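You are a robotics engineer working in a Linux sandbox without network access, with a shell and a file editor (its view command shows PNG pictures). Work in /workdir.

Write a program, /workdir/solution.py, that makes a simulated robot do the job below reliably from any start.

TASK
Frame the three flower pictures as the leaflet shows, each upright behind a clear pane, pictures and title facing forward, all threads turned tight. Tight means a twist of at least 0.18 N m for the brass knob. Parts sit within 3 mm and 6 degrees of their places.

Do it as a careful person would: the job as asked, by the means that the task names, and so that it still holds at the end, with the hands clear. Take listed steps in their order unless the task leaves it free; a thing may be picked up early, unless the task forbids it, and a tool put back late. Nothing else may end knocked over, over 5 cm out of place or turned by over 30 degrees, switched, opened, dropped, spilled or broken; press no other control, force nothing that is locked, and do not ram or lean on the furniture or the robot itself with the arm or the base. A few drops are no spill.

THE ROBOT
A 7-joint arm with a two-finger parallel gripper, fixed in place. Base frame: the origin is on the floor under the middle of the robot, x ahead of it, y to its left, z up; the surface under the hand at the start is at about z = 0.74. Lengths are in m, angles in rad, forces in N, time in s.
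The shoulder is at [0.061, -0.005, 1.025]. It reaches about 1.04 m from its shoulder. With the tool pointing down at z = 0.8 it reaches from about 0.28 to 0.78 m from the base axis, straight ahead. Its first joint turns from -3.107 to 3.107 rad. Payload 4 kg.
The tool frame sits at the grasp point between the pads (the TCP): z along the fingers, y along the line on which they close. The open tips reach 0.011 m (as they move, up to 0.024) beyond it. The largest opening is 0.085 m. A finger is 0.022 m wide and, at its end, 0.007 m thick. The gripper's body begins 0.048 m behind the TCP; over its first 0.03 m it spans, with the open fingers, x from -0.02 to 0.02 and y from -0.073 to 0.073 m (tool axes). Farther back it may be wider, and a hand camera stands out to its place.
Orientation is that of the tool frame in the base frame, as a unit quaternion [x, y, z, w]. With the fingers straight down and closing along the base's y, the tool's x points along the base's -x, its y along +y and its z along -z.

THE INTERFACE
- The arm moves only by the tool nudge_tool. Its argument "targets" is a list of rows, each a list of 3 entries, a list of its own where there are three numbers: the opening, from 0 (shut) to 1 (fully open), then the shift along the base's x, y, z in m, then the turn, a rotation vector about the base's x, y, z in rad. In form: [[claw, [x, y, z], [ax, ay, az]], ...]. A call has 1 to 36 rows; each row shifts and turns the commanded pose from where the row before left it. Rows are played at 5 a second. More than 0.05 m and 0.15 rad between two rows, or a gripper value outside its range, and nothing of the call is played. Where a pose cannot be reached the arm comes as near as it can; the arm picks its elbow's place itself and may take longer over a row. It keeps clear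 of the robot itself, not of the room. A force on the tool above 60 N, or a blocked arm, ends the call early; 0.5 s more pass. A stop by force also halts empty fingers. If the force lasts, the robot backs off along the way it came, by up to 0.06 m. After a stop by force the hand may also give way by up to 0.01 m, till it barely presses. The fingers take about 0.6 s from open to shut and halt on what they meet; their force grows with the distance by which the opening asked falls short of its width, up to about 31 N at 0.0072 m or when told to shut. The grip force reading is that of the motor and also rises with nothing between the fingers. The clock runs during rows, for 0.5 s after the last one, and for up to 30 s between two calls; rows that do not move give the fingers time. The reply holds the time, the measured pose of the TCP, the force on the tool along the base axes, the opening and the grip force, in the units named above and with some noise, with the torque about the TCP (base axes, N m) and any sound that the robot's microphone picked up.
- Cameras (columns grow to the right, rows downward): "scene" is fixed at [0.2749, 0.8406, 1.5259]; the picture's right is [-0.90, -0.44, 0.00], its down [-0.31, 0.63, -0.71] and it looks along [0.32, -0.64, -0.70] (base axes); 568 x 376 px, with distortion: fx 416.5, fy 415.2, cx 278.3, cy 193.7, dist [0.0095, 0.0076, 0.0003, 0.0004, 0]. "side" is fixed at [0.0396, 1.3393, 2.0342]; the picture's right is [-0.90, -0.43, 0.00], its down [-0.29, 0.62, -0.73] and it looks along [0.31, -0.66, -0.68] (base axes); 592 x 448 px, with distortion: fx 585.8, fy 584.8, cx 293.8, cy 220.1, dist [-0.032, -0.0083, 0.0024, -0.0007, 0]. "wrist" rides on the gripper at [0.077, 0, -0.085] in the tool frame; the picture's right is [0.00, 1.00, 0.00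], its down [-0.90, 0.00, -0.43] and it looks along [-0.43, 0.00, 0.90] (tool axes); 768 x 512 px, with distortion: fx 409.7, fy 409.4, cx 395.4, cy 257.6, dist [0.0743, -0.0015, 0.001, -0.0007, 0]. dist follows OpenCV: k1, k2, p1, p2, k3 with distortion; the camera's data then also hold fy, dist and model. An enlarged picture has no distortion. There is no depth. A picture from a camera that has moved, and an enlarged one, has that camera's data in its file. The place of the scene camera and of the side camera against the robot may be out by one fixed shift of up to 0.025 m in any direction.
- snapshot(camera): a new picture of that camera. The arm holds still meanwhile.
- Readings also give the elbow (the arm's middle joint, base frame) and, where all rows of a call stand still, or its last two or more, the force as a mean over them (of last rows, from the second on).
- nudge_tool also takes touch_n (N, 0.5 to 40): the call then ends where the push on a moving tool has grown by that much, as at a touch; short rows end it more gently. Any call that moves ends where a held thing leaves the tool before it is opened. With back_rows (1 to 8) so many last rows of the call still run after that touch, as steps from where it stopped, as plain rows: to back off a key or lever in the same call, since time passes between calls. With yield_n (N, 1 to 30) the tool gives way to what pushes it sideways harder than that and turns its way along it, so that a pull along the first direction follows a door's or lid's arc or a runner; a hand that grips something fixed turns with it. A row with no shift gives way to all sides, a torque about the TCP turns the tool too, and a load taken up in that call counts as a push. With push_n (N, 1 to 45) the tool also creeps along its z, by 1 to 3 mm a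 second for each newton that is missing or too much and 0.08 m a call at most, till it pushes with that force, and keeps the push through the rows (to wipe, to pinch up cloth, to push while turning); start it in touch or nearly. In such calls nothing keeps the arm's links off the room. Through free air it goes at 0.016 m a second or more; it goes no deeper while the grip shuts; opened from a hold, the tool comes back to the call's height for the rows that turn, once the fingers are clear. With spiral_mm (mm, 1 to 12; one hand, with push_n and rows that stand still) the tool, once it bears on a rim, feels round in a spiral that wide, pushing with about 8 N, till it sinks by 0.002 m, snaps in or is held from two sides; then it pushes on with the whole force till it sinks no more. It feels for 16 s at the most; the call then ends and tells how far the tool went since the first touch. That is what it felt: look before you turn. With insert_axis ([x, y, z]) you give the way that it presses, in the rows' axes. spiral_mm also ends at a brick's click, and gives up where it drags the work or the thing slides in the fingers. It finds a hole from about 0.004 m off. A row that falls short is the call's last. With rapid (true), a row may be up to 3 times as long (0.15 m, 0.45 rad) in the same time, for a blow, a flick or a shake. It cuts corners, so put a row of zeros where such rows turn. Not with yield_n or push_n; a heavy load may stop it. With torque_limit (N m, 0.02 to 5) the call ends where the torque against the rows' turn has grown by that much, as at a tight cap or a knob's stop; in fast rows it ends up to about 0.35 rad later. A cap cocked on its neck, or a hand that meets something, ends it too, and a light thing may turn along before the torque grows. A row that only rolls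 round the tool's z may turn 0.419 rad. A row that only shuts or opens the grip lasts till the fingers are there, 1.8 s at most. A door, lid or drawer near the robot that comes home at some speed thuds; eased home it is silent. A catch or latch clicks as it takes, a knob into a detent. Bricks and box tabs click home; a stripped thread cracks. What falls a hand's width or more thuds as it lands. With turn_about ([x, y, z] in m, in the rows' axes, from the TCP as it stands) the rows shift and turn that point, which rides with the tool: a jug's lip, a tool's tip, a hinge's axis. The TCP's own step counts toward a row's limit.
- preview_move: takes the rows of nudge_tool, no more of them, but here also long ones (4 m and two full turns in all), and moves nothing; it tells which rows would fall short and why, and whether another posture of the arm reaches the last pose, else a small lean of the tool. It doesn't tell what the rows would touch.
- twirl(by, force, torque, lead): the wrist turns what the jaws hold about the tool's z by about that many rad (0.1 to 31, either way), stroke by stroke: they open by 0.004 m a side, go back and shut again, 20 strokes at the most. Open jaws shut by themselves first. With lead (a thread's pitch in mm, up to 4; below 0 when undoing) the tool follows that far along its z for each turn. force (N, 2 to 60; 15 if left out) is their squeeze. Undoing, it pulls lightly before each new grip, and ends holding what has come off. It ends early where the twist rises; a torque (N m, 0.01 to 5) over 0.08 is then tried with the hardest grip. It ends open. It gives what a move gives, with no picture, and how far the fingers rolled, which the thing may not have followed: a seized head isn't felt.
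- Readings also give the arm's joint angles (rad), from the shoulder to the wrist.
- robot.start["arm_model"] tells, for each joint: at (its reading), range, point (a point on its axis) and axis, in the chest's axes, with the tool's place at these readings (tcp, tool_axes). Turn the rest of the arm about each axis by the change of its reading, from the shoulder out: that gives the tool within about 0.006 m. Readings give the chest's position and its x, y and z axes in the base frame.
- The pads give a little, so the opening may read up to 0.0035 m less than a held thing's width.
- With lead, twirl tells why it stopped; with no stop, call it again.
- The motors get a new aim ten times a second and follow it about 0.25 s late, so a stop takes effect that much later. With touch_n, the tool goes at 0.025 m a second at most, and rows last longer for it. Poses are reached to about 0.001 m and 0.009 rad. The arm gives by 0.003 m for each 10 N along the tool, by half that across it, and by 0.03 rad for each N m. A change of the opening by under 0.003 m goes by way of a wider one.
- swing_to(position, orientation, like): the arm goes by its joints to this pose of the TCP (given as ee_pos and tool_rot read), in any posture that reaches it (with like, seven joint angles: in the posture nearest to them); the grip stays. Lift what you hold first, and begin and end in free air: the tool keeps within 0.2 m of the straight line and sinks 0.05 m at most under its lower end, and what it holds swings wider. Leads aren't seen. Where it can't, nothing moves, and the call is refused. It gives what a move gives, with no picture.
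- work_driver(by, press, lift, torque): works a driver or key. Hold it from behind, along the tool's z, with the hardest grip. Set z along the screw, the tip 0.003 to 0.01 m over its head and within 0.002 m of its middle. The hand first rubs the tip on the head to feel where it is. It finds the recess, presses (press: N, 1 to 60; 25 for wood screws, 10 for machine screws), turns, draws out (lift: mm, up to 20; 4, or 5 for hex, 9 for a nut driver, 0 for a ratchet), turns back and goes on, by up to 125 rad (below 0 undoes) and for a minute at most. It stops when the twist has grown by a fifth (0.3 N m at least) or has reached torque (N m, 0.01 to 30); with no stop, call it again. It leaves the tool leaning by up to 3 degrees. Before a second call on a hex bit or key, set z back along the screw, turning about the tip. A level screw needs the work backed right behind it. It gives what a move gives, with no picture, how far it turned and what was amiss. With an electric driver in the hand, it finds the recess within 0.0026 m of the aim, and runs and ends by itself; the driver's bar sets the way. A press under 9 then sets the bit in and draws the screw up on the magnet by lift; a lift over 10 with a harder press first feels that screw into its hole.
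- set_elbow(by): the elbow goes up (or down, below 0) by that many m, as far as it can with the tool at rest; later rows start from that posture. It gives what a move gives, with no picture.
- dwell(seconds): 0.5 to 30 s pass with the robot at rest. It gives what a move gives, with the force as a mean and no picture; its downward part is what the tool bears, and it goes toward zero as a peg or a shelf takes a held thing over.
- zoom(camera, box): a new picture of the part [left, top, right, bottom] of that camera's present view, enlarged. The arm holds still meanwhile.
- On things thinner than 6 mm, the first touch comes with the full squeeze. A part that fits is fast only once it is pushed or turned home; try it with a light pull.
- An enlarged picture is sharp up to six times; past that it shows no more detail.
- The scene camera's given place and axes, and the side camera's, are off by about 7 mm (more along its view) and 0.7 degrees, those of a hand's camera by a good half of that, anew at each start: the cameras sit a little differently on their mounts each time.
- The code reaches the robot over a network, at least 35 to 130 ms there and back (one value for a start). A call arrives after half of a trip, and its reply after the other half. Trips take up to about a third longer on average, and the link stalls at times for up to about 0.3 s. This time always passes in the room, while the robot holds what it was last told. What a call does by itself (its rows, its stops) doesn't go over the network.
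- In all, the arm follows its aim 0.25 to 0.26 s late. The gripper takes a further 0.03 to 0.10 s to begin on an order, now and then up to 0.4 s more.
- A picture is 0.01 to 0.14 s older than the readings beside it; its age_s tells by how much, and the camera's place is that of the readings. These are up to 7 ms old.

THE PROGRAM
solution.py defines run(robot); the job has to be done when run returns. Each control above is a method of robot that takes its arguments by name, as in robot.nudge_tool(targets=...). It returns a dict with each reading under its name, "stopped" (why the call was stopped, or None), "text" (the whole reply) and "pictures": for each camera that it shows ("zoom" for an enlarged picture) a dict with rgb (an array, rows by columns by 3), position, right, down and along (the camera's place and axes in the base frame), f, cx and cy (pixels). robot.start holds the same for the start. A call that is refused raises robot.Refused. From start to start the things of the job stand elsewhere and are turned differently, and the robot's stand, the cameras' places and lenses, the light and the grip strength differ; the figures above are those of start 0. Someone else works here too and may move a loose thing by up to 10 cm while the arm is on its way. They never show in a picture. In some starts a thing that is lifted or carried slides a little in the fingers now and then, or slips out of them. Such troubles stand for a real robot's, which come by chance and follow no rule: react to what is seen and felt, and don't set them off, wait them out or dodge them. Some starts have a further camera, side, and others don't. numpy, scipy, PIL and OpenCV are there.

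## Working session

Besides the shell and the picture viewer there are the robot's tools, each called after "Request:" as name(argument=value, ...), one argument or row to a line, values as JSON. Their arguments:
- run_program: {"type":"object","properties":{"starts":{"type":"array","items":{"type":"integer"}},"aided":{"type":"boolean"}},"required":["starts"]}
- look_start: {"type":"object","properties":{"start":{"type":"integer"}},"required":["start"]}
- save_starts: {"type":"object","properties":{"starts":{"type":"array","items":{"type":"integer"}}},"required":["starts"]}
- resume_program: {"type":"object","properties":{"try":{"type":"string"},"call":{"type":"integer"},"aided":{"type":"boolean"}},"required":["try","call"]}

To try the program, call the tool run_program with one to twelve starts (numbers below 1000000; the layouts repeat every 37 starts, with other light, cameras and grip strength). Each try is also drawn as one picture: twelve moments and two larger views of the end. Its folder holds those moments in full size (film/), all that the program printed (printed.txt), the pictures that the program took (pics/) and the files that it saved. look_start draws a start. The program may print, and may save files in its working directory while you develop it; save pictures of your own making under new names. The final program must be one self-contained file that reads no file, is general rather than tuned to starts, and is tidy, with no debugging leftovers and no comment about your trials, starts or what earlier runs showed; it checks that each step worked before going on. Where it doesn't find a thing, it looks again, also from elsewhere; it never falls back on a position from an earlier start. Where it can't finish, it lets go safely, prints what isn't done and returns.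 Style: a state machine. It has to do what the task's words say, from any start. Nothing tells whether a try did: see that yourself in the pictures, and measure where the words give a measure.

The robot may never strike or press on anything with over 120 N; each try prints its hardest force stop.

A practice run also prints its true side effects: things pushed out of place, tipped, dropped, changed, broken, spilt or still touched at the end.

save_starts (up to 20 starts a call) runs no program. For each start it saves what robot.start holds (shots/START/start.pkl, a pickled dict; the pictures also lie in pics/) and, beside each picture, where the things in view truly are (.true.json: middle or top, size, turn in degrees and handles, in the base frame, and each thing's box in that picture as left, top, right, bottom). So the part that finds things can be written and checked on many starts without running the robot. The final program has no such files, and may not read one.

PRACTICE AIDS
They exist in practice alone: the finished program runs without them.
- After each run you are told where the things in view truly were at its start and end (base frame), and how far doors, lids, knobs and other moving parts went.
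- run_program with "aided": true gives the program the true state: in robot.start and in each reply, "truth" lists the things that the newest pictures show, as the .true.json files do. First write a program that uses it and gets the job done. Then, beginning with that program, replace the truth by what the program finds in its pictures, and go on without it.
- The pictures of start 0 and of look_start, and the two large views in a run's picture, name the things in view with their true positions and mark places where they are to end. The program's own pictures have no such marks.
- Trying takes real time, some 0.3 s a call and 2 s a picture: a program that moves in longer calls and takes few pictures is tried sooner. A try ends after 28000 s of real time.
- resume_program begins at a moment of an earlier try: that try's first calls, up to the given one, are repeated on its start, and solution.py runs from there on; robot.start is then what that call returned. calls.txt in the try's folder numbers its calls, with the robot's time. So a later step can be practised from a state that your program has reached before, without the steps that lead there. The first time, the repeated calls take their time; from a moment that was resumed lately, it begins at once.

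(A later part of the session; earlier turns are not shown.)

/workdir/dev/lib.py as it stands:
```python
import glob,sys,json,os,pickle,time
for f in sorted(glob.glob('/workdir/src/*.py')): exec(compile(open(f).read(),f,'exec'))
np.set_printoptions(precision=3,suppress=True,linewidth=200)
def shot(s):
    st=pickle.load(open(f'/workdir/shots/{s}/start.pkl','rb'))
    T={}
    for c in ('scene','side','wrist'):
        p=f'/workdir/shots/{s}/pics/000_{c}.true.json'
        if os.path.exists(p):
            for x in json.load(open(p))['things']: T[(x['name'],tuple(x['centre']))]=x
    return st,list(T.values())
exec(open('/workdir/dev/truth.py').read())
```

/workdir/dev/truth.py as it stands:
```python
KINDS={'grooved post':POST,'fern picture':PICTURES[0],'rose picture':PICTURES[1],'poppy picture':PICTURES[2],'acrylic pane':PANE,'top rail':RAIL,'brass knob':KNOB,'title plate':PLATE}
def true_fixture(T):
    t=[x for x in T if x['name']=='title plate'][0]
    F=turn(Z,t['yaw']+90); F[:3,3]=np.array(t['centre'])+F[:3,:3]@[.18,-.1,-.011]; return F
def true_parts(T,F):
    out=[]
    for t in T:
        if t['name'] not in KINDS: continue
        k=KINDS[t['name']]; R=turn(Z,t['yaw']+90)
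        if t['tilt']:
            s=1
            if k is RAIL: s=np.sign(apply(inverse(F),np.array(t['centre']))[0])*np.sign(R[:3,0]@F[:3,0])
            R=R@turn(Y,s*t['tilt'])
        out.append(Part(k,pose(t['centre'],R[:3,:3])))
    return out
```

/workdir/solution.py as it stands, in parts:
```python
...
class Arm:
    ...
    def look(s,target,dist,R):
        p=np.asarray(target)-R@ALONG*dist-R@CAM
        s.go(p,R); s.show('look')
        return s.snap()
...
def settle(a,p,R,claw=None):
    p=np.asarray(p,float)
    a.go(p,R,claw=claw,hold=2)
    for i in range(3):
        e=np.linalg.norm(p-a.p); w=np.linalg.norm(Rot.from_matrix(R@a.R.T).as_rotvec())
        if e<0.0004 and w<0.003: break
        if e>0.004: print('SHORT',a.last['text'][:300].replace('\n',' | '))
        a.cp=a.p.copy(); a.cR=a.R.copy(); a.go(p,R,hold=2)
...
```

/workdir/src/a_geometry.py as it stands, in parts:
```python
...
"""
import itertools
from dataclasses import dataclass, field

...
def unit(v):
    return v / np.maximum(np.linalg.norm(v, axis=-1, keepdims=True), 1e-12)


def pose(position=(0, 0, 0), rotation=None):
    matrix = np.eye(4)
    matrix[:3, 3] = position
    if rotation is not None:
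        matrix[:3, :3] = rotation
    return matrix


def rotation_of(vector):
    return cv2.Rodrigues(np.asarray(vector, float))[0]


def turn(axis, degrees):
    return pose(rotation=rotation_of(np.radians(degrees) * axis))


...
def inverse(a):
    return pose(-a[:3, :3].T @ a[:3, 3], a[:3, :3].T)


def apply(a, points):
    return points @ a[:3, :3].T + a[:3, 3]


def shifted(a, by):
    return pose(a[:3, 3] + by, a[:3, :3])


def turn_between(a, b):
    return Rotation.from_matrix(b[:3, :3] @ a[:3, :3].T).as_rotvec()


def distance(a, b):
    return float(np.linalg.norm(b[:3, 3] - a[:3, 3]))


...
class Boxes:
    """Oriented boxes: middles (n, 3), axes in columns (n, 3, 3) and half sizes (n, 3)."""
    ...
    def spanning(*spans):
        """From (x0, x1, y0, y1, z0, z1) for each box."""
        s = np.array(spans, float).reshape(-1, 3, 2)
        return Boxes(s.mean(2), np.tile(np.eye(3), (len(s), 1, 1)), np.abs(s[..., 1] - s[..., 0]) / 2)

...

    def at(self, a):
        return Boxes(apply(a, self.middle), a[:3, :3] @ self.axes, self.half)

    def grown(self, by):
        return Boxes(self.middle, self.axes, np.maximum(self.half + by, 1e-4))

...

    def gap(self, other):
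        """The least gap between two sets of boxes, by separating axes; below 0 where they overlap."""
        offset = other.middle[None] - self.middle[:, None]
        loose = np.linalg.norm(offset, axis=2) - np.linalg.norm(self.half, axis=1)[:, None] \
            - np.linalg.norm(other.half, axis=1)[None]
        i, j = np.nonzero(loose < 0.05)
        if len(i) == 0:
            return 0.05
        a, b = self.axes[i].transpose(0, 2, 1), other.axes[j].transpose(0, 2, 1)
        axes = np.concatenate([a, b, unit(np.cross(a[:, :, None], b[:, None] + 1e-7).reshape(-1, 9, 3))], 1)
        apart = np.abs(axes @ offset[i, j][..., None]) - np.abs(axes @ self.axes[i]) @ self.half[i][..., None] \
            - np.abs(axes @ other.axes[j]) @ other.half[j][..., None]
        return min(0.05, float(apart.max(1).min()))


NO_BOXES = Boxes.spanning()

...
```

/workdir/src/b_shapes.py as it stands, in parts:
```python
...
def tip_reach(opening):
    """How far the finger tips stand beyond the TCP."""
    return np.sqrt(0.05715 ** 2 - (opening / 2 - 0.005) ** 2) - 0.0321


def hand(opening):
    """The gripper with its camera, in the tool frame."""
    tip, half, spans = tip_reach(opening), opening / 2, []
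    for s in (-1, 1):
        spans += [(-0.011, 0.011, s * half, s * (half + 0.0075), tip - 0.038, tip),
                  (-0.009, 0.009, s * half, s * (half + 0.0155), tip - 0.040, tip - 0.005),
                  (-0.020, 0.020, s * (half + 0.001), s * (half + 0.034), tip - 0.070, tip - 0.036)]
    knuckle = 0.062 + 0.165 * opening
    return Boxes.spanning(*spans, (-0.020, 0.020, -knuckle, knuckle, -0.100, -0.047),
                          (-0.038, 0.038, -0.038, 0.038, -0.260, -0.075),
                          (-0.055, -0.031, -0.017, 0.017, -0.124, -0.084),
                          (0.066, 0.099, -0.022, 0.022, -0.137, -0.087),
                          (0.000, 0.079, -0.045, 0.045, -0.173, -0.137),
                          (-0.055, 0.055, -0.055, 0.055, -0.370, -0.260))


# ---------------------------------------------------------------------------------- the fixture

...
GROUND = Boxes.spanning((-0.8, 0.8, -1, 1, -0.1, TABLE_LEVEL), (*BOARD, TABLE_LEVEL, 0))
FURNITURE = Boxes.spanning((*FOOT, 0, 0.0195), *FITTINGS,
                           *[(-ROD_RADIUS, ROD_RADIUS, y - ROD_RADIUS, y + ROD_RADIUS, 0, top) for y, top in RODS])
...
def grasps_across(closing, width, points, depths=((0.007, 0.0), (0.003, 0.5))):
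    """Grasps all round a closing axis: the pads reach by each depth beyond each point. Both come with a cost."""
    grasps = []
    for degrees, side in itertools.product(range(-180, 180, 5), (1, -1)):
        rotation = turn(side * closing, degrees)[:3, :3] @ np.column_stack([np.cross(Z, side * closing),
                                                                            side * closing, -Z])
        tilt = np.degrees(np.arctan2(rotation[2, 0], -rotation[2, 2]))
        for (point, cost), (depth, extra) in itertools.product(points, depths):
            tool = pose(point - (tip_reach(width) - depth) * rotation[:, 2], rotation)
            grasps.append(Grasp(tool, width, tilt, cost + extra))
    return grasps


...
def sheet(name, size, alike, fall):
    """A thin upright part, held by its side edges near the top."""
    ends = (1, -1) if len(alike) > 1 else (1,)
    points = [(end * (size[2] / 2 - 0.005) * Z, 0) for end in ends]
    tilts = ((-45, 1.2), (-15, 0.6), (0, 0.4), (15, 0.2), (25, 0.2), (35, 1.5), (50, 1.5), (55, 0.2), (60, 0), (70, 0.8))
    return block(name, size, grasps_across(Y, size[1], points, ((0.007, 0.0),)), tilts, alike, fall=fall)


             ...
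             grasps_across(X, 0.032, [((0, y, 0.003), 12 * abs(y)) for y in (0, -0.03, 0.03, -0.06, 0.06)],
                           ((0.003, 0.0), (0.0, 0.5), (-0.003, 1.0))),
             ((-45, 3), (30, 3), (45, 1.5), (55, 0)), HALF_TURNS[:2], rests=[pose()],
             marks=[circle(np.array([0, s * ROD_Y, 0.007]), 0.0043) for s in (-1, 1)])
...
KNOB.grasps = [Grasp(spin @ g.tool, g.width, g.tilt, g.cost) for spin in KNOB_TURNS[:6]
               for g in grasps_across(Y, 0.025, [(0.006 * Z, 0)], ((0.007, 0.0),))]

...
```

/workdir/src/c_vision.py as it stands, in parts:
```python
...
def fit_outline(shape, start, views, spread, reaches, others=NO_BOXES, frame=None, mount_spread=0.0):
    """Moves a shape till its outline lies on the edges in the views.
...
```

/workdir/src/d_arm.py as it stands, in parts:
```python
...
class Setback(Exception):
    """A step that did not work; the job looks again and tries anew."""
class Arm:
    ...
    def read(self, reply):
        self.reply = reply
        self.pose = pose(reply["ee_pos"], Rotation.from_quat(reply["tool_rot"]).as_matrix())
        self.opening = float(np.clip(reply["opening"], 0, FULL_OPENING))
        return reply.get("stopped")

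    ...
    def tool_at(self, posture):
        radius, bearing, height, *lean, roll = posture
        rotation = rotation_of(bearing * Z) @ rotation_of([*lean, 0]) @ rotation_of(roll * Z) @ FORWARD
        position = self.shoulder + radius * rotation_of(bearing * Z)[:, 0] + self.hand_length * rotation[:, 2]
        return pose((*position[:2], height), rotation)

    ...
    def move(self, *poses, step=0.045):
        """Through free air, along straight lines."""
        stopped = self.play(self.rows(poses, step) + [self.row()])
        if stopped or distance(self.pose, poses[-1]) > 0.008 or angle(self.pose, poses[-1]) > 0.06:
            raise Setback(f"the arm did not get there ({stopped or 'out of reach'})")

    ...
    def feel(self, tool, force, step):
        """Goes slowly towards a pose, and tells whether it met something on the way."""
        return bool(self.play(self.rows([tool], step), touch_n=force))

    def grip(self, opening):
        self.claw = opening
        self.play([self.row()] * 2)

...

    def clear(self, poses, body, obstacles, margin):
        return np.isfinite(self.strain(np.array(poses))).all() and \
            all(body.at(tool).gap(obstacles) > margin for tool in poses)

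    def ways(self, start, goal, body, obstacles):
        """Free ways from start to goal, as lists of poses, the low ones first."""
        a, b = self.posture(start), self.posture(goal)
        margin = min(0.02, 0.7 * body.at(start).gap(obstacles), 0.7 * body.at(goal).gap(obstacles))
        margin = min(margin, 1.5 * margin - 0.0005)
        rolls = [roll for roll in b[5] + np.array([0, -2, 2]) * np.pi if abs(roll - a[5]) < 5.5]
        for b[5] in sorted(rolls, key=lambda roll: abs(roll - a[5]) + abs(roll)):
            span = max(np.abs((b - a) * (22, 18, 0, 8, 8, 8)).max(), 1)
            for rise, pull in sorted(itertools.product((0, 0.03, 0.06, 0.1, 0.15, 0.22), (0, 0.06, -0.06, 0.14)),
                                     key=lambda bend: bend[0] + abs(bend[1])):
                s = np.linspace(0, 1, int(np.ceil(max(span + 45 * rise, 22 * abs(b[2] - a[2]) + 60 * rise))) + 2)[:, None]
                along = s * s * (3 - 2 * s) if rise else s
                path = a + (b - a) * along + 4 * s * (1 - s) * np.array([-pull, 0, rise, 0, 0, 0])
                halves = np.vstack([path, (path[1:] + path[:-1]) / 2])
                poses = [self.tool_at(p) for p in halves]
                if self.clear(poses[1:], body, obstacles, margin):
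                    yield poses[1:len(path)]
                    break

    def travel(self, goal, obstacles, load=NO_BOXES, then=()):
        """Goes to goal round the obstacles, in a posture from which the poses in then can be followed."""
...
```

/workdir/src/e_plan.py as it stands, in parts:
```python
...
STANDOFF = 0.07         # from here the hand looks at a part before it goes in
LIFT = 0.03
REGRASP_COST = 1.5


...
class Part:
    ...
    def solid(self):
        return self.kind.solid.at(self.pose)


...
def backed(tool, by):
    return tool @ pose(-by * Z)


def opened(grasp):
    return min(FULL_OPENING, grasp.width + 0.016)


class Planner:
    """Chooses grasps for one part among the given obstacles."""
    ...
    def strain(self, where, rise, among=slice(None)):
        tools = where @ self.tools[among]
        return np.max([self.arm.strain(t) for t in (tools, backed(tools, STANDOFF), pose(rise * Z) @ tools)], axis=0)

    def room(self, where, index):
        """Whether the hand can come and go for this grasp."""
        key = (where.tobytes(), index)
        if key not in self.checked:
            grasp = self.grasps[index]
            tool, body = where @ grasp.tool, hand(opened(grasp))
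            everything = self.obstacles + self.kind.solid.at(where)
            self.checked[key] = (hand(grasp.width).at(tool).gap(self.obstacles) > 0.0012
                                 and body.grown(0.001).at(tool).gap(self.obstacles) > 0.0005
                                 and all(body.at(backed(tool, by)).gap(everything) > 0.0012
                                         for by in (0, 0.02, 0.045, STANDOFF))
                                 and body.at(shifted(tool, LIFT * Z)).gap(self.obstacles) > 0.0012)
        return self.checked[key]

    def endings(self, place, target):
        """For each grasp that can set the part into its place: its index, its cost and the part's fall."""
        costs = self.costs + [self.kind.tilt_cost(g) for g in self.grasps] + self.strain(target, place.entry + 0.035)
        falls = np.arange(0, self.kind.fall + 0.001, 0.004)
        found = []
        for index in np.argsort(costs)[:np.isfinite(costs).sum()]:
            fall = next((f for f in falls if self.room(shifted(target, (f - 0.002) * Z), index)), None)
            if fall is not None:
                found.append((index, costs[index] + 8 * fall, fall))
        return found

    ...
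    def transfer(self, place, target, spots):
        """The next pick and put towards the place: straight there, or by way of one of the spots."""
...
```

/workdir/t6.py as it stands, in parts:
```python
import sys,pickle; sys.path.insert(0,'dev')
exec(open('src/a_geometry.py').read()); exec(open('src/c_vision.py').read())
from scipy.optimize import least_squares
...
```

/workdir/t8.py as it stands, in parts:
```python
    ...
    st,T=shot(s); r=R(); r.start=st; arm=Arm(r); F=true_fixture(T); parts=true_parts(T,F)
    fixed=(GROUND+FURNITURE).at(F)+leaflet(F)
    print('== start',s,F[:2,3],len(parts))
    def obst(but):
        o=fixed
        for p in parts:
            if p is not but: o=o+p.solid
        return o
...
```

```bash
cd /workdir && python - <<'E'
s=open('src/b_shapes.py').read()
old=s[s.index('def hand(opening):'):s.index('# ---------------------------------------------------------------------------------- the fixture')]
new='''def hand(opening, spare=0.0):
    """The gripper with its camera, in the tool frame, with room to spare round all but the finger tips."""
    tip, half, fingers, links = tip_reach(opening), opening / 2, [], []
    for s in (-1, 1):
        fingers += [(-0.011, 0.011, s * half, s * (half + 0.0075), tip - 0.038, tip),
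                    (-0.009, 0.009, s * half, s * (half + 0.0155), tip - 0.040, tip - 0.005)]
        links += [(-0.020, 0.020, s * (half + 0.001 + spare), s * (half + 0.034), tip - 0.070, tip - 0.036)]
    knuckle = 0.062 + 0.165 * opening
    return Boxes.spanning(*fingers) + Boxes.spanning(
        *links, (-0.020, 0.020, -knuckle, knuckle, -0.100, -0.047),
        (-0.038, 0.038, -0.038, 0.038, -0.260, -0.075),
        (-0.055, -0.031, -0.017, 0.017, -0.124, -0.084),
        (0.066, 0.099, -0.022, 0.022, -0.137, -0.087),
        (0.000, 0.079, -0.045, 0.045, -0.173, -0.137),
        (-0.055, 0.055, -0.055, 0.055, -0.370, -0.260)).grown(spare)


'''
s=s.replace(old,new)
s=s.replace("tilt = np.degrees(np.arctan2(rotation[2, 0], -rotation[2, 2]))","tilt = round(np.degrees(np.arctan2(rotation[2, 0], -rotation[2, 2])))")
s=s.replace("points = [(end * (size[2] / 2 - 0.005) * Z, 0) for end in ends]","points = [(end * (size[2] / 2 - down) * Z, cost) for end in ends\n              for down, cost in ((0.005, 0), (0.001, 0.4), (-0.002, 0.9))]")
s=s.replace("((0.003, 0.0), (0.0, 0.5), (-0.003, 1.0))),\n             ((-45, 3), (30, 3), (45, 1.5), (55, 0))","((0.006, 0.0), (0.002, 0.2), (-0.002, 0.4), (-0.005, 1.0))),\n             ((-45, 3), (30, 3), (45, 1.5), (55, 0))")
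s=s.replace("[(0.006 * Z, 0)], ((0.007, 0.0),))]","[(0.006 * Z, 0)])]")
open('src/b_shapes.py','w').write(s)
s=open('src/e_plan.py').read()
old=s[s.index("            tool, body = where @ grasp.tool"):s.index("        return self.checked[key]")]
new='''            tool, body = where @ grasp.tool, hand(opened(grasp), SPARE)
            poses = [backed(tool, by) for by in (0, 0.02, 0.045, STANDOFF)] + [shifted(tool, LIFT * Z)]
            self.checked[key] = (hand(grasp.width).at(tool).gap(self.obstacles) > 0.0012
                                 and all(body.at(p).gap(self.obstacles) > 0.0012 for p in poses)
                                 and hand(opened(grasp), 0.001).at(grasp.tool).gap(self.kind.solid) > 0.0012)
'''
s=s.replace(old,new).replace("LIFT = 0.03\n","LIFT = 0.03\nSPARE = 0.004\n")
s=s.replace("""                found.append((index, costs[index] + 8 * fall, fall))
""","""                found.append((index, costs[index] + 8 * fall, fall))
""")
open('src/e_plan.py','w').write(s)
s=open('t8.py').read().replace("(GROUND+FURNITURE).at(F)","(GROUND+FURNITURE.grown(.001)).at(F)").replace("o=o+p.solid","o=o+p.solid.grown(.002)")
open('t8.py','w').write(s)
E
python t8.py 0 10
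```

```text
== start 0 [0.665 0.275] 14
post     from [-0.153 -0.205  0.014] picktilt -25 -> [0.    0.144 0.077] final tilt 65 w 0.022 fall 0.000 cost 0.50 11.8s
post     from [-0.153 -0.37   0.014] picktilt -25 -> [0.    0.048 0.077] final tilt 65 w 0.022 fall 0.000 cost 0.80 13.0s
post     from [-0.153 -0.315  0.014] picktilt -20 -> [ 0.    -0.048  0.077] final tilt 70 w 0.022 fall 0.000 cost 1.60 10.1s
post     from [-0.153 -0.26   0.014] picktilt 5 -> [-0.193 -0.338  0.057] PARK tilt 95 w 0.022 fall 0.000 cost 1.50 3.7s
post     from [-0.193 -0.338  0.057] picktilt 55 -> [ 0.    -0.144  0.077] final tilt 55 w 0.022 fall 0.000 cost 0.00 1.5s
fern     from [-0.07   0.34   0.056] picktilt 60 -> [0.006 0.096 0.076] final tilt 60 w 0.081 fall 0.048 cost 0.38 0.7s
rose     from [-0.18   0.27   0.056] picktilt 60 -> [0.006 0.    0.076] final tilt 60 w 0.081 fall 0.028 cost 0.22 0.7s
poppy    from [0.04  0.26  0.056] picktilt 60 -> [ 0.006 -0.096  0.076] final tilt 60 w 0.081 fall 0.048 cost 0.38 1.1s
pane     from [-0.04  -0.29   0.056] picktilt 20 -> [-0.006  0.096  0.076] final tilt 20 w 0.081 fall 0.044 cost 0.55 6.7s
pane     from [ 0.015 -0.29   0.056] picktilt 20 -> [-0.006  0.     0.076] final tilt 20 w 0.081 fall 0.024 cost 0.39 4.6s
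pane     from [ 0.07  -0.29   0.056] picktilt 60 -> [-0.006 -0.096  0.076] final tilt 60 w 0.081 fall 0.048 cost 0.38 2.8s
top rail from [-0.105  0.     0.007] picktilt -15 -> [-0.13  -0.09   0.007] PARK tilt -15 w 0.032 fall 0.000 cost 1.90 15.4s
top rail from [-0.13  -0.09   0.007] picktilt 55 -> [0.    0.    0.141] final tilt 55 w 0.032 fall 0.000 cost 0.40 1.6s
knob     from [-0.242 -0.088  0.003] picktilt 20 -> [0.    0.144 0.163] final tilt 20 w 0.025 fall 0.000 cost 0.44 1.6s
knob     from [ 0.119 -0.145  0.003] picktilt 10 -> [ 0.    -0.144  0.163] final tilt 10 w 0.025 fall 0.000 cost 0.72 1.7s
title plate from [-0.18   0.1    0.011] picktilt 20 -> [-0.038  0.     0.031] final tilt 20 w 0.07 fall 0.008 cost 0.66 0.5s
== start 10 [0.565 0.225] 14
post     from [-0.153 -0.205  0.014] picktilt -25 -> [0.    0.144 0.077] final tilt 65 w 0.022 fall 0.000 cost 0.50 17.1s
post     from [-0.153 -0.37   0.014] picktilt -25 -> [0.    0.048 0.077] final tilt 65 w 0.022 fall 0.000 cost 0.82 20.3s
post     from [-0.153 -0.26   0.014] picktilt 5 -> [-0.198 -0.108  0.057] PARK tilt 95 w 0.022 fall 0.000 cost 1.70 14.5s
post     from [-0.198 -0.108  0.057] picktilt 0 -> [ 0.    -0.048  0.077] final tilt 0 w 0.022 fall 0.000 cost 0.20 8.7s
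post     from [-0.153 -0.315  0.014] picktilt -20 -> [-0.203  0.167  0.057] PARK tilt 70 w 0.022 fall 0.000 cost 1.50 4.9s
post     from [-0.203  0.167  0.057] picktilt 55 -> [ 0.    -0.144  0.077] final tilt 55 w 0.028 fall 0.000 cost 0.00 1.3s
fern     from [-0.07   0.34   0.056] picktilt 60 -> [0.006 0.096 0.076] final tilt 60 w 0.081 fall 0.048 cost 0.38 1.0s
rose     from [-0.18   0.27   0.056] picktilt 15 -> [0.006 0.    0.076] final tilt 15 w 0.081 fall 0.024 cost 0.39 0.7s
poppy    from [0.04  0.26  0.056] picktilt 15 -> [ 0.006 -0.096  0.076] final tilt 15 w 0.081 fall 0.048 cost 0.58 1.0s
pane     from [-0.04  -0.29   0.056] picktilt 15 -> [-0.006  0.096  0.076] final tilt 15 w 0.081 fall 0.044 cost 0.55 8.2s
pane     from [ 0.015 -0.29   0.056] picktilt 20 -> [-0.006  0.     0.076] final tilt 20 w 0.081 fall 0.024 cost 0.39 4.2s
pane     from [ 0.07  -0.29   0.056] picktilt 25 -> [-0.006 -0.096  0.076] final tilt 25 w 0.081 fall 0.044 cost 0.55 1.9s
top rail from [-0.116  0.1    0.007] picktilt 55 -> [0.    0.    0.141] final tilt 55 w 0.032 fall 0.000 cost 1.12 1.8s
knob     from [-0.245  0.014  0.003] picktilt 0 -> [0.    0.144 0.163] final tilt 0 w 0.025 fall 0.000 cost 0.00 2.0s
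knob     from [ 0.088 -0.04   0.015] picktilt 0 -> [ 0.    -0.144  0.163] final tilt 0 w 0.025 fall 0.000 cost 0.00 1.1s
title plate from [-0.18   0.1    0.011] picktilt 20 -> [-0.038  0.     0.031] final tilt 20 w 0.07 fall 0.008 cost 0.66 0.4s
```

```bash
cd /workdir && python - <<'E'
s=open('src/a_geometry.py').read()
old=s[s.index("    def at(self, a):"):s.index("    def grown(self, by):")]
new='''    def at(self, poses):
        """The boxes moved to a pose, or to each of several."""
        a = np.reshape(poses, (-1, 1, 4, 4))
        middle = (a[..., :3, :3] @ self.middle[..., None])[..., 0] + a[..., :3, 3]
        return Boxes(middle.reshape(-1, 3), (a[..., :3, :3] @ self.axes).reshape(-1, 3, 3), np.tile(self.half, (len(a), 1)))

'''
s=s.replace(old,new)
old=s[s.index("    def gap(self, other):"):s.index("NO_BOXES = ")]
new='''    def gap(self, other, most=0.03):
        """The least gap to other boxes, up to most, by separating axes; below 0 where they overlap."""
        offset = other.middle[None] - self.middle[:, None]
        mine, theirs = (np.einsum("nij,nj->ni", np.abs(b.axes), b.half) for b in (self, other))
        i, j = np.nonzero((np.abs(offset) - mine[:, None] - theirs).max(2) < most)
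        if len(i) == 0:
            return most
        a, b = self.axes[i].transpose(0, 2, 1), other.axes[j].transpose(0, 2, 1)
        across = a[:, :, None, [1, 2, 0]] * b[:, None, :, [2, 0, 1]] - a[:, :, None, [2, 0, 1]] * b[:, None, :, [1, 2, 0]]
        axes = np.concatenate([a, b, unit(across.reshape(-1, 9, 3) + 1e-9)], 1)
        apart = np.abs(axes @ offset[i, j][..., None]) - np.abs(axes @ self.axes[i]) @ self.half[i][..., None] \\
            - np.abs(axes @ other.axes[j]) @ other.half[j][..., None]
        return min(most, float(apart.max(1).min()))

    def clear_of(self, other, margin):
        return self.gap(other, margin) >= margin


'''
s=s.replace(old,new)
s=s.replace("import itertools\nfrom dataclasses import dataclass, field","import functools\nimport itertools\nfrom dataclasses import dataclass, field")
open('src/a_geometry.py','w').write(s)
s=open('src/b_shapes.py').read()
s=s.replace("def hand(opening, spare=0.0):","@functools.lru_cache(64)\ndef hand(opening, spare=0.0):")
open('src/b_shapes.py','w').write(s)
s=open('src/e_plan.py').read()
old=s[s.index("            self.checked[key] = ("):s.index("        return self.checked[key]")]
new='''            self.checked[key] = (hand(grasp.width, SPARE).at(tool).clear_of(self.obstacles, 0.0012)
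                                 and body.at(poses).clear_of(self.obstacles, 0.0012)
                                 and hand(opened(grasp), 0.001).at(grasp.tool).clear_of(self.kind.solid, 0.0012))
'''
s=s.replace(old,new)
open('src/e_plan.py','w').write(s)
s=open('src/d_arm.py').read()
old=s[s.index("    def clear(self, poses"):s.index("    def ways(")]
s=s.replace(old,"")
s=s.replace("""                poses = [self.tool_at(p) for p in halves]
                if self.clear(poses[1:], body, obstacles, margin):
                    yield poses[1:len(path)]""","""                poses = np.array([self.tool_at(p) for p in halves[1:]])
                if np.isfinite(self.strain(poses)).all() and body.at(poses).clear_of(obstacles, margin):
                    yield list(poses[:len(path) - 1])""")
open('src/d_arm.py','w').write(s)
E
python -m cProfile -s tottime t8.py 10 | head -36
```

```text
== start 10 [0.565 0.225] 14
post     from [-0.153 -0.205  0.014] picktilt -15 -> [0.    0.144 0.077] final tilt 75 w 0.022 fall 0.000 cost 1.10 6.5s
post     from [-0.153 -0.37   0.014] picktilt -15 -> [0.    0.048 0.077] final tilt 75 w 0.022 fall 0.000 cost 1.10 6.7s
post     from [-0.153 -0.26   0.014] picktilt 5 -> [-0.081 -0.091  0.057] PARK tilt 95 w 0.022 fall 0.000 cost 1.76 6.4s
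post     from [-0.081 -0.091  0.057] picktilt 0 -> [ 0.    -0.048  0.077] final tilt 0 w 0.022 fall 0.000 cost 0.20 2.9s
post     from [-0.153 -0.315  0.014] picktilt 5 -> [-0.195 -0.169  0.057] PARK tilt 95 w 0.022 fall 0.000 cost 1.70 2.4s
post     from [-0.195 -0.169  0.057] picktilt 10 -> [ 0.    -0.144  0.077] final tilt 10 w 0.022 fall 0.000 cost 0.20 0.4s
fern     from [-0.07   0.34   0.056] picktilt 60 -> [0.006 0.096 0.076] final tilt 60 w 0.081 fall 0.048 cost 0.38 0.4s
rose     from [-0.18   0.27   0.056] picktilt 15 -> [0.006 0.    0.076] final tilt 15 w 0.081 fall 0.024 cost 0.39 0.3s
poppy    from [0.04  0.26  0.056] picktilt 15 -> [ 0.006 -0.096  0.076] final tilt 15 w 0.081 fall 0.048 cost 0.58 0.4s
pane     from [-0.04  -0.29   0.056] picktilt 15 -> [-0.006  0.096  0.076] final tilt 15 w 0.081 fall 0.044 cost 0.55 2.9s
pane     from [ 0.015 -0.29   0.056] picktilt 20 -> [-0.006  0.     0.076] final tilt 20 w 0.081 fall 0.024 cost 0.39 1.7s
pane     from [ 0.07  -0.29   0.056] picktilt 25 -> [-0.006 -0.096  0.076] final tilt 25 w 0.081 fall 0.044 cost 0.55 1.2s
top rail from [-0.116  0.1    0.007] picktilt 55 -> [0.    0.    0.141] final tilt 55 w 0.032 fall 0.000 cost 1.12 0.4s
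knob     from [-0.245  0.014  0.003] picktilt 0 -> [0.    0.144 0.163] final tilt 0 w 0.025 fall 0.000 cost 0.00 0.6s
knob     from [ 0.088 -0.04   0.015] picktilt 0 -> [ 0.    -0.144  0.163] final tilt 0 w 0.025 fall 0.000 cost 0.00 0.3s
title plate from [-0.18   0.1    0.011] picktilt 20 -> [-0.038  0.     0.031] final tilt 20 w 0.07 fall 0.008 cost 0.66 0.1s
         8836090 function calls (8821341 primitive calls) in 35.635 seconds

   Ordered by: internal time

   ncalls  tottime  percall  cumtime  percall filename:lineno(function)
    63707    7.943    0.000   14.657    0.000 a_geometry.py:114(gap)
   353494    4.662    0.000    4.662    0.000 {method 'reduce' of 'numpy.ufunc' objects}
    18987    3.430    0.000    8.062    0.000 d_arm.py:49(strain)
    68969    1.773    0.000    3.266    0.000 a_geometry.py:91(at)
   119563    1.320    0.000    2.777    0.000 _linalg.py:2623(norm)
   176253    1.127    0.000    2.272    0.000 e_plan.py:32(backed)
   283760    1.045    0.000    1.446    0.000 _twodim_base_impl.py:176(eye)
    81442    0.890    0.000    2.672    0.000 a_geometry.py:20(unit)
    42861    0.877    0.000   19.903    0.000 e_plan.py:54(room)
   132323    0.760    0.000    0.760    0.000 {built-in method numpy._core._multiarray_umath.c_einsum}
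   191121    0.745    0.000    1.718    0.000 a_geometry.py:117(<genexpr>)
     6329    0.703    0.000    9.229    0.001 e_plan.py:50(strain)
   283714    0.695    0.000    2.140    0.000 a_geometry.py:24(pose)
    94936    0.534    0.000    0.534    0.000 _methods.py:98(_clip)
```

```bash
cd /workdir && cat > src/g_job.py <<'E'
# ---------------------------------------------------------------------------------- the job

class Job:
    """A state machine: each state is a method that does one step and names the next state."""

    def __init__(self, robot):
        self.arm = Arm(robot)
        self.fixture = None
        self.leaflet = NO_BOXES
        self.parts = []
        self.transfer = None
        self.held = None            # the held part's pose in the tool frame
        self.tight = []
        self.random = np.random.default_rng(0)

    # The model of the room.

    def obstacles(self, without=None):
        boxes = (GROUND + FURNITURE.grown(0.001)).at(self.fixture) + self.leaflet
        return sum((p.solid.grown(0.001) for p in self.parts if p is not without), boxes)

    def sight_blockers(self, without=None):
        return sum((p.solid for p in self.parts if p is not without and p.kind is not PANE),
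                   ROUGH_FIXTURE.solid.at(self.fixture))

    def spots(self, part):
        """Free places on the board where a part can be put down, each with a cost."""
        kind, obstacles, found = part.kind, self.obstacles(part), []
        low, high = np.array(BOARD[::2]) + 0.008, np.array(BOARD[1::2]) - 0.008
        for _ in range(2500):
            rest = turn(Z, 15 * self.random.integers(24)) @ kind.rests[self.random.integers(len(kind.rests))]
            spot = shifted(rest, (*self.random.uniform(low, high), np.abs(rest[2, :3]) @ kind.size / 2))
            corners = kind.solid.at(spot).corners()[0, :, :2]
            if (corners > low).all() and (corners < high).all():
                gap = kind.solid.at(self.fixture @ shifted(spot, 0.002 * Z)).gap(obstacles[2:])
                if gap > 0.012:
                    found.append((self.fixture @ spot, 15 * (0.03 - gap)))
            if len(found) == 120:
                break
        return found

    def camera_over(self, target, away, bearing, tilt):
        """The tool pose from which the camera looks at a point of the fixture."""
        rotation = (self.fixture @ turn(Z, bearing) @ turn(Y, -tilt))[:3, :3] @ FORWARD
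        camera = pose(rotation=rotation) @ CAMERA
        return pose(apply(self.fixture, np.array(target)) - away * camera[:3, 2] - camera[:3, 3], rotation)

    # The states.

    def survey(self):
        self.fixture, self.parts, self.leaflet = self.guess()
        self.arm.claw, views = 0.022, []
        for target, away, bearing, tilt in (((-0.06, -0.25, 0), 0.40, 0, 25), ((-0.02, 0, 0.02), 0.32, 75, 50),
                                            ((-0.06, 0, 0), 0.40, 0, 25), ((-0.06, 0.24, 0), 0.40, 15, 30),
                                            ((-0.02, 0.02, 0.02), 0.30, -35, 10)):
            self.arm.travel(self.camera_over(target, away, bearing, tilt), self.obstacles())
            views.append(self.arm.look())
        start = self.fixture
        self.fixture, share = fit_outline(ROUGH_FIXTURE, self.fixture, views, [0.01] * 3 + [0.001, 0.001, 0.02],
                                          [0.012, 0.008, 0.006, 0.004, 0.003, 0.002, 0.0015],
                                          self.sight_blockers()[1:], mount_spread=[0.004] * 3 + [0.005] * 3)
        self.fixture, share2 = fit_outline(FIXTURE, self.fixture, views, [0.003] * 3 + [0.001, 0.001, 0.005],
                                           [0.0015, 0.001, 0.001], self.sight_blockers()[1:], mount_spread=[0.002] * 3 + [0.003] * 3)
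        note("fixture", share, share2, off(start, self.fixture), "mount", self.arm.mount * 1e3)
        return "choose"

    def choose(self):
        filled = [p.place for p in self.parts]
        for part in self.parts:
            if part.kind is KNOB and part.place and part.place not in self.tight:
                return "tighten"
        place = next((p for p in PLACES if p not in filled), None)
        if place is None:
            return "done"
        options = []
        for part in self.parts:
            if part.kind is place.kind and part.place is None:
                planner = Planner(self.arm, part, self.obstacles(part))
                options.append(planner.transfer(place, self.fixture @ place.pose, lambda kind: self.spots(part)))
        options = [o for o in options if o]
        if not options:
            raise Setback(f"no way to take the {place.kind.name}")
        t = self.transfer = min(options, key=lambda o: o.cost)
        note("plan", t.part.kind.name, apply(inverse(self.fixture), t.part.pose[:3, 3]), "to", apply(inverse(self.fixture), t.target[:3, 3]), "tilt", t.grasp.tilt, "cost", t.cost, "fall", t.fall)
        return "approach"

    def approach(self):
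        arm, t = self.arm, self.transfer
        part, tool = t.part, t.part.pose @ t.alike @ t.grasp.tool
        arm.claw = opened(t.grasp)
        arm.travel(backed(tool, STANDOFF), self.obstacles(), then=[tool, shifted(tool, LIFT * Z)])
        view = arm.look()
        level = pose(part.pose[:3, 3], self.fixture[:3, :3])
        start = part.pose
        if self.recheck(part):
            return "choose"
        part.pose, share = fit_outline(part.kind, part.pose, [view], [0.004, 0.004, 0.0003, 0.002, 0.002, 0.03],
                                       [0.004, 0.003, 0.002, 0.001, 0.001], self.sight_blockers(part), level)
        note("seen", share, off(start, part.pose, level))
        return "grasp"

    def grasp(self):
        arm, t = self.arm, self.transfer
        tool = t.part.pose @ t.alike @ t.grasp.tool
        arm.move(backed(tool, 0.03))
        arm.settle(backed(tool, 0.03))
        if arm.feel(tool, 6, 0.005):
            note("met", arm.reply["text"])
            arm.move(backed(tool, STANDOFF))
            raise Setback("the fingers met something")
        note("at grasp", off(tool, arm.pose), arm.reply["wrist_force"])
        arm.grip(0.0)
        note("gripped", arm.opening, arm.reply["grasp_force"], off(tool, arm.pose), arm.reply["wrist_force"])
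        self.held = inverse(arm.pose) @ t.part.pose @ t.alike
        self.see_held("first")
        arm.move(shifted(arm.pose, LIFT * Z), step=0.015)
        return "carry"

    def see_held(self, tag=""):
        arm, t = self.arm, self.transfer
        view = arm.look()
        start = arm.pose @ self.held
        seen, share = fit_outline(t.part.kind, start, [view], [0.004, 0.0007, 0.004, 0.006, 0.06, 0.006],
                                  [0.003, 0.002, 0.001, 0.001], self.sight_blockers(t.part), arm.pose @ pose(0.015 * Z))
        note("held", tag, share, off(start, seen, arm.pose @ pose(0.015 * Z)), arm.opening)
        return seen

    def carry(self):
        arm, t = self.arm, self.transfer
        obstacles, load = self.obstacles(t.part), t.part.kind.solid.at(self.held)
        tool = t.target @ inverse(self.held)
        rise = (t.place.entry if t.place else 0) + 0.012
        while not load.at(shifted(tool, rise * Z)).clear_of(obstacles, 0.008):
            rise += 0.004
        arm.travel(shifted(tool, rise * Z), obstacles, load, then=[shifted(tool, t.fall * Z)])
        self.see_held("hover")
        return "put"

    def put(self):
        arm, t = self.arm, self.transfer
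        tool, entry = t.target @ inverse(self.held), t.place.entry if t.place else 0

        def above(height):
            return shifted(tool, height * Z)

        arm.settle(above(entry + 0.005))
        if t.part.kind is KNOB and t.place:
            met = arm.feel(above(0), 3, 0.001)
            note("knob", met, off(tool, arm.pose, self.fixture), arm.reply["wrist_force"], arm.reply["text"])
            return "done"
        if entry > 0.01:
            met = arm.feel(above(entry - 0.008), 6, 0.002)
            note("entry", met, off(tool, arm.pose, self.fixture), arm.reply["wrist_force"], arm.reply["torque"])
            if met:
                arm.look()
                raise Setback("did not go in")
            met = arm.feel(above(t.fall or 0.007), 10, 0.005)
            note("down", met, off(tool, arm.pose, self.fixture), arm.reply["wrist_force"], arm.reply["torque"])
        if not t.fall or entry <= 0.01:
            met = arm.feel(above(t.fall or -0.003), 5, 0.0015)
            note("seat", met, off(tool, arm.pose, self.fixture), arm.reply["wrist_force"], arm.reply["torque"])
        arm.grip(opened(t.grasp))
        note("let go", arm.reply["text"])
        t.part.pose, t.part.place, self.held = t.target, t.place, None
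        arm.move(backed(arm.pose, STANDOFF), step=0.025)
        seen, share = fit_outline(t.part.kind, t.target, [arm.look()], [0.002, 0.002, 0.004, 0.01, 0.01, 0.03],
                                  [0.003, 0.002, 0.001, 0.001], self.sight_blockers(t.part))
        note("put", share, off(t.target, seen))
        return "choose"


E
cat > dev/harness.py <<'E'
# ---- dev harness (not part of the final program)
import pickle, io, time, traceback
np.set_printoptions(precision=3, suppress=True, linewidth=220)
def off(a, b, frame=None):
    f = a if frame is None else frame
    c = inverse(f) @ b @ inverse(a) @ f
    if frame is not None and distance(frame, a) > 0.13: c[:3, 3] = (b[:3, 3] - a[:3, 3]) @ f[:3, :3]
    return "[" + " ".join(f"{v:.1f}" for v in c[:3, 3] * 1e3) + " | " + " ".join(f"{v:.0f}" for v in turn_between(pose(), c) * 1e3) + "]"
SPY = None
def note(*a):
    print(f"#{SPY.n} t{SPY.t:.0f}" if SPY else "", *[f"{v:.3f}" if isinstance(v, float) else str(v).replace("\n", " | ") for v in a])
class Spy:
    def __init__(s, robot, n=0):
        s.r, s.n, s.t, s.log, s.Refused, s.start, s.truth = robot, n, 0, [], robot.Refused, robot.start, robot.start.get('truth')
    def __getattr__(s, name):
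        def call(**kw):
            s.n += 1
            r = getattr(s.r, name)(**kw)
            s.t = r.get('time', s.t)
            if r.get('pictures') and r.get('truth'): s.truth = r['truth']
            s.log.append((s.n, name, kw, {k: v for k, v in r.items() if k != 'pictures'}))
            if name == 'preview_move' and 'fall short' in r['text']: note('PREVIEW', r['text'][:200])
            if r.get('sound'): note('SOUND', r['sound'])
            return r
        return call
NAMED = {'POST': POST, 'PANE': PANE, 'PLATE': PLATE, 'RAIL': RAIL, 'KNOB': KNOB, **{f'PIC{i}': p for i, p in enumerate(PICTURES)}, **{f'PL{i}': p for i, p in enumerate(PLACES)}}
def dumps(x):
    f = io.BytesIO(); p = pickle.Pickler(f)
    def pid(o):
        if isinstance(o, Spy): return 'robot'
        if isinstance(o, type) and o.__name__ in globals() and globals()[o.__name__] is o and o.__module__ == Job.__module__: return 'class ' + o.__name__
        return next((k for k, v in NAMED.items() if v is o), None)
    p.persistent_id = pid; p.dump(x); return f.getvalue()
def loads(b, robot=None):
    u = pickle.Unpickler(io.BytesIO(b))
    u.persistent_load = lambda k: robot if k == 'robot' else globals()[k[6:]] if k.startswith('class ') else NAMED[k]
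    return u.load()
E
cat > dev/run1.py <<'E'
def guess(self):
    T = SPY.truth; F = true_fixture(T)
    return F, true_parts(T, F), Boxes.spanning((0.0, 0.03, -.3, .3, -0.02, 0.3)).at(F @ pose((0.16, 0, 0)) @ turn(Y, 25))
def recheck(self, part):
    seen = [p for p in true_parts(SPY.truth, self.fixture) if p.kind is part.kind]
    if any(distance(p.pose, part.pose) < 0.006 for p in seen): return False
    T = SPY.snapshot(camera='scene')['truth']
    new = [p for p in true_parts(T, self.fixture) if p.kind is part.kind and all(distance(p.pose, q.pose) > 0.006 for q in self.parts)]
    note('MOVED', part.pose[:3, 3], [p.pose[:3, 3] for p in new]); part.pose = new[0].pose
    return True
Job.guess, Job.recheck = guess, recheck
def run(robot):
    global SPY
    SPY = Spy(robot); job = Job(SPY); state = 'survey'; saved = {}
    if RESUME:
        state, blob = pickle.load(open(f'/workdir/runs/{RESUME[0]}/dev.pkl', 'rb'))['saved'][RESUME[1]]
        job.__dict__.update(loads(blob, SPY)); SPY.n = RESUME[1]
    try:
        while state != 'done':
            saved[SPY.n] = (state, dumps(job.__dict__)); note('==', state, job.arm.reply['joint angles'])
            state = getattr(job, state)()
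    except Exception:
        print(traceback.format_exc())
    saved[SPY.n] = (state, dumps(job.__dict__))
    pickle.dump(dict(saved=saved, log=SPY.log), open('dev.pkl', 'wb'))
E
cat > build.py <<'E'
import glob,sys
s=''.join(open(f).read() for f in sorted(glob.glob('/workdir/src/*.py')))
for a in sys.argv[1:]:
    s+='\n'+(open(a).read() if a.endswith('.py') else a)+'\n'
open('/workdir/solution.py','w').write(s.rstrip()+'\n')
E
python - <<'E'
s=open('/workdir/src/a_geometry.py').read()
s=s.replace("    def at(self, poses):","    def __getitem__(self, which):\n        return Boxes(self.middle[which], self.axes[which], self.half[which])\n\n    def at(self, poses):")
open('/workdir/src/a_geometry.py','w').write(s)
E
cat > dev/fake.py <<'E'
# kinematic stand-in robot: no physics, for catching plain bugs offline
class Fake:
    class Refused(Exception): pass
    def __init__(s,st,T):
        s.start=dict(st,truth=T); s.T=T; s.p=pose(st['ee_pos'],Rotation.from_quat(st['tool_rot']).as_matrix()); s.t=0; s.o=.085
    def reply(s,**k): return dict(dict(stopped=None,text='',time=s.t,ee_pos=s.p[:3,3].copy(),tool_rot=Rotation.from_matrix(s.p[:3,:3]).as_quat(),opening=s.o,grasp_force=0,wrist_force=[0,0,0],torque=[0,0,0],truth=s.T),**{'joint angles':[0]*7},**k)
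    def nudge_tool(s,targets,**k):
        assert len(targets)<=36
        for c,d,w in targets:
            assert np.linalg.norm(d)<=.05 and np.linalg.norm(w)<=.42
            s.p=pose(s.p[:3,3]+d,rotation_of(w)@s.p[:3,:3]); s.o=c*.085; s.t+=.2
        s.t+=.6; return s.reply()
    def preview_move(s,targets): return dict(text='every row is in reach')
    def swing_to(s,position,orientation,like): s.p=pose(position,Rotation.from_quat(orientation).as_matrix()); s.t+=8; return s.reply()
    def snapshot(s,camera):
        c=s.p@CAMERA; return s.reply(pictures={camera:dict(s.start['pictures']['wrist'],rgb=np.zeros((512,768,3),np.uint8),position=c[:3,3],right=c[:3,0],down=c[:3,1],along=c[:3,2])})
E
python build.py dev/truth.py dev/harness.py dev/run1.py RESUME=None && cat > t9.py <<'E'
exec(open('dev/lib.py').read()); exec(open('solution.py').read()); exec(open('dev/fake.py').read())
Job.recheck=lambda s,p:False
os.chdir('/tmp'); run(Fake(*shot(int(sys.argv[1]))))
E
time python t9.py 0 | grep -v "^#[0-9]* t[0-9]* \(held\|seen\|at \|grip\|entry\|down\|seat\|let\|put\|==\)"
```

```text
#15 t18 fixture 0.000 0.000 [0.0 0.0 0.0 | 0 0 0] mount [0. 0. 0. 0. 0. 0.]
#15 t18 plan post [-0.153 -0.205  0.014] to [0.    0.144 0.077] tilt 70 cost 0.400 fall 0.000
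#33 t44 plan post [-0.153 -0.37   0.014] to [0.    0.048 0.077] tilt 75 cost 1.100 fall 0.000
#51 t71 plan post [-0.153 -0.26   0.014] to [ 0.    -0.048  0.077] tilt 80 cost 1.200 fall 0.000
#69 t96 plan post [-0.153 -0.315  0.014] to [-0.104 -0.339  0.057] tilt 80 cost 1.500 fall 0.000
#85 t116 plan post [-0.104 -0.339  0.057] to [ 0.    -0.144  0.077] tilt 55 cost 0.000 fall 0.000
#103 t141 plan fern [-0.07   0.34   0.056] to [0.006 0.096 0.076] tilt 60 cost 0.384 fall 0.048
#120 t162 plan rose [-0.18   0.27   0.056] to [0.006 0.    0.076] tilt 60 cost 0.224 fall 0.028
#137 t183 plan poppy [0.04  0.26  0.056] to [ 0.006 -0.096  0.076] tilt 60 cost 0.384 fall 0.048
#154 t202 plan pane [-0.04  -0.29   0.056] to [-0.006  0.096  0.076] tilt 20 cost 0.552 fall 0.044
#171 t222 plan pane [ 0.015 -0.29   0.056] to [-0.006  0.     0.076] tilt 20 cost 0.392 fall 0.024
#188 t244 plan pane [ 0.07  -0.29   0.056] to [-0.006 -0.096  0.076] tilt 60 cost 0.384 fall 0.048
#205 t265 plan top rail [-0.105  0.     0.007] to [-0.124  0.006  0.007] tilt 10 cost 1.900 fall 0.000
#221 t280 plan top rail [-0.124  0.006  0.007] to [0.    0.    0.141] tilt 55 cost 0.400 fall 0.000
#239 t299 plan knob [-0.242 -0.088  0.003] to [0.    0.144 0.163] tilt 20 cost 0.444 fall 0.000
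#252 t318 knob False [0.0 0.0 -0.0 | -0 0 0] [0, 0, 0] 
real	0m18.464s
user	0m18.010s
sys	0m0.438s
```

Request:
run_program(
  starts=[0],
  aided=true,
)

```text
start 0: the program ran to its end; ended at 180 s after 124 calls; force stops 0; side effects: tf post2 is still touched; picture: runs/007_start0/film.png
truly, at the start (base frame, m): grooved post middle [0.512, 0.07, 0.766], turned -90.0 degrees; grooved post middle [0.512, 0.015, 0.766], turned -90.0 degrees; grooved post middle [0.512, -0.04, 0.766], turned -90.0 degrees; grooved post middle [0.512, -0.095, 0.766], turned -90.0 degrees; fern picture middle [0.595, 0.615, 0.808], turned -90.0 degrees; acrylic pane middle [0.625, -0.015, 0.808], turned -90.0 degrees; rose picture middle [0.485, 0.545, 0.808], turned -90.0 degrees; acrylic pane middle [0.68, -0.015, 0.808], turned -90.0 degrees; poppy picture middle [0.705, 0.535, 0.808], turned -90.0 degrees; acrylic pane middle [0.735, -0.015, 0.808], turned -90.0 degrees; top rail middle [0.56, 0.275, 0.759], turned -90.0 degrees; title plate middle [0.485, 0.375, 0.763], turned -90.0 degrees; brass knob middle [0.423, 0.187, 0.755], turned -68.0 degrees; brass knob middle [0.784, 0.13, 0.755], turned -32.0 degrees
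truly, at the end (base frame, m): grooved post middle [0.665, 0.418, 0.829], turned -90.0 degrees; grooved post middle [0.665, 0.227, 0.829], turned -90.0 degrees; grooved post middle [0.665, 0.127, 0.967], turned 91.0 degrees; grooved post middle [0.665, 0.322, 0.829], turned -90.0 degrees; fern picture middle [0.595, 0.615, 0.808], turned -90.0 degrees; acrylic pane middle [0.625, -0.015, 0.808], turned -90.0 degrees; rose picture middle [0.485, 0.545, 0.808], turned -90.0 degrees; acrylic pane middle [0.68, -0.015, 0.808], turned -90.0 degrees; poppy picture middle [0.705, 0.535, 0.808], turned -90.0 degrees; acrylic pane middle [0.735, -0.015, 0.808], turned -90.0 degrees; top rail middle [0.56, 0.275, 0.759], turned -90.0 degrees; title plate middle [0.485, 0.375, 0.763], turned -90.0 degrees; brass knob middle [0.423, 0.187, 0.755], turned -68.0 degrees; brass knob middle [0.784, 0.13, 0.755], turned -32.0 degrees; frame foot middle [0.657, 0.275, 0.831], turned -90.0 degrees; framing board middle [0.605, 0.275, 0.753], turned -90.0 degrees
 1.0]]
#84 t122 put 0.932 [1.0 -0.0 -0.5 | -2 -3 2]
#84 t122 == choose [1.653, 1.651, 1.319, 2.318, -0.113, -0.689, -1.581]
#84 t122 plan post [-0.153 -0.313  0.014] to [-0.104 -0.339  0.057] tilt 80 cost 1.500 fall 0.000
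#84 t122 == approach [1.653, 1.651, 1.319, 2.318, -0.113, -0.689, -1.581]
#87 t128 seen 0.958 [-1.2 -1.5 -0.0 | -0 -0 -0]
#87 t128 == grasp [-0.176, 0.794, -0.194, 1.34, 0.152, 1.194, -0.042]
#91 t133 at grasp [0.7 0.9 0.6 | -4 -6 2] [0.2, -1.3, -0.7]
#92 t134 gripped 0.022 31.100 [0.7 1.1 0.1 | -4 -8 2] [0.2, 0.8, -0.4]
#93 t134 held first 0.828 [-2.8 1.4 1.9 | 0 -17 -3] 0.022
#94 t136 == carry [-0.176, 0.826, -0.178, 1.419, 0.161, 1.089, -0.045]
#97 t141 held hover 0.789 [-1.7 1.5 1.0 | 1 -11 -2] 0.022
#97 t141 == put [-1.604, 1.71, -1.237, 2.213, 0.257, -0.133, 1.604]
#101 t146 seat False [-0.1 0.8 -1.6 | -4 -8 -2] [-0.2, -1.8, 1.9] [-0.15, -0.04, -0.01]
#102 t147 let go time: 147.1 | ee_pos: [0.5462, -0.0733, 0.8533] | tool_rot: [0.741, 0.195, 0.621, -0.166] | wrist_force: [-0.5, 0.5, -0.3] | mean force: [0.16, -0.27, 0.18] | torque: [0.01, 0.0, 0.02] | opening: 0.0379 | grasp_force: 0.1 | joint angles: [-1.609, 1.758, -1.215, 2.208, 0.286, -0.143, 1.621] | elbow: [0.0341, -0.4137, 0.9533] | joints allow a turn about the tool's z of: [6.283, -2.618] | chest position: [0.0001, -0.0, 1.0248] | chest axes: [[1.0, 0.0, 0.0], [0.0, 1.0, 0.0], [0.0, 0.0, 1.0]]
#104 t148 put 0.964 [-0.1 -1.3 -0.6 | -2 -0 -2]
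#104 t148 == choose [-1.833, 1.717, -1.213, 2.257, 0.307, 0.035, 1.611]
#104 t148 plan post [-0.104 -0.339  0.057] to [ 0.    -0.144  0.077] tilt 55 cost 0.000 fall 0.000
#104 t148 == approach [-1.833, 1.717, -1.213, 2.257, 0.307, 0.035, 1.611]
#107 t156 seen 0.950 [-0.0 -1.1 -0.0 | -0 -0 -1]
#107 t156 == grasp [0.782, 0.665, 0.312, 2.007, 1.107, 0.888, -2.482]
#112 t162 at grasp [-0.2 1.3 0.4 | 2 -1 1] [-0.3, -0.3, 0.2]
#113 t163 gripped 0.028 30.700 [0.1 0.9 0.4 | 2 -1 1] [0.2, 0.5, 0.1]
#114 t163 held first 0.730 [-0.8 0.8 0.5 | -1 -0 -2] 0.028
#115 t165 == carry [0.686, 0.703, 0.384, 2.025, 1.236, 0.757, -2.522]
#119 t175 held hover 0.866 [-1.5 -0.2 -1.3 | 2 -2 3] 0.028
#119 t175 == put [-0.595, 1.08, -1.091, 0.981, -0.056, 1.33, 1.492]
#123 t180 entry True [-0.0 -1.2 137.8 | -4 -0 3] [-0.8, 0.5, 1.2] [-0.03, 0.04, 0.0]
Traceback (most recent call last):
  File "solution.py", line 991, in run
    state = getattr(job, state)()
  File "solution.py", line 898, in put
    raise Setback("did not go in")
<run_path>.Setback: did not go in
```

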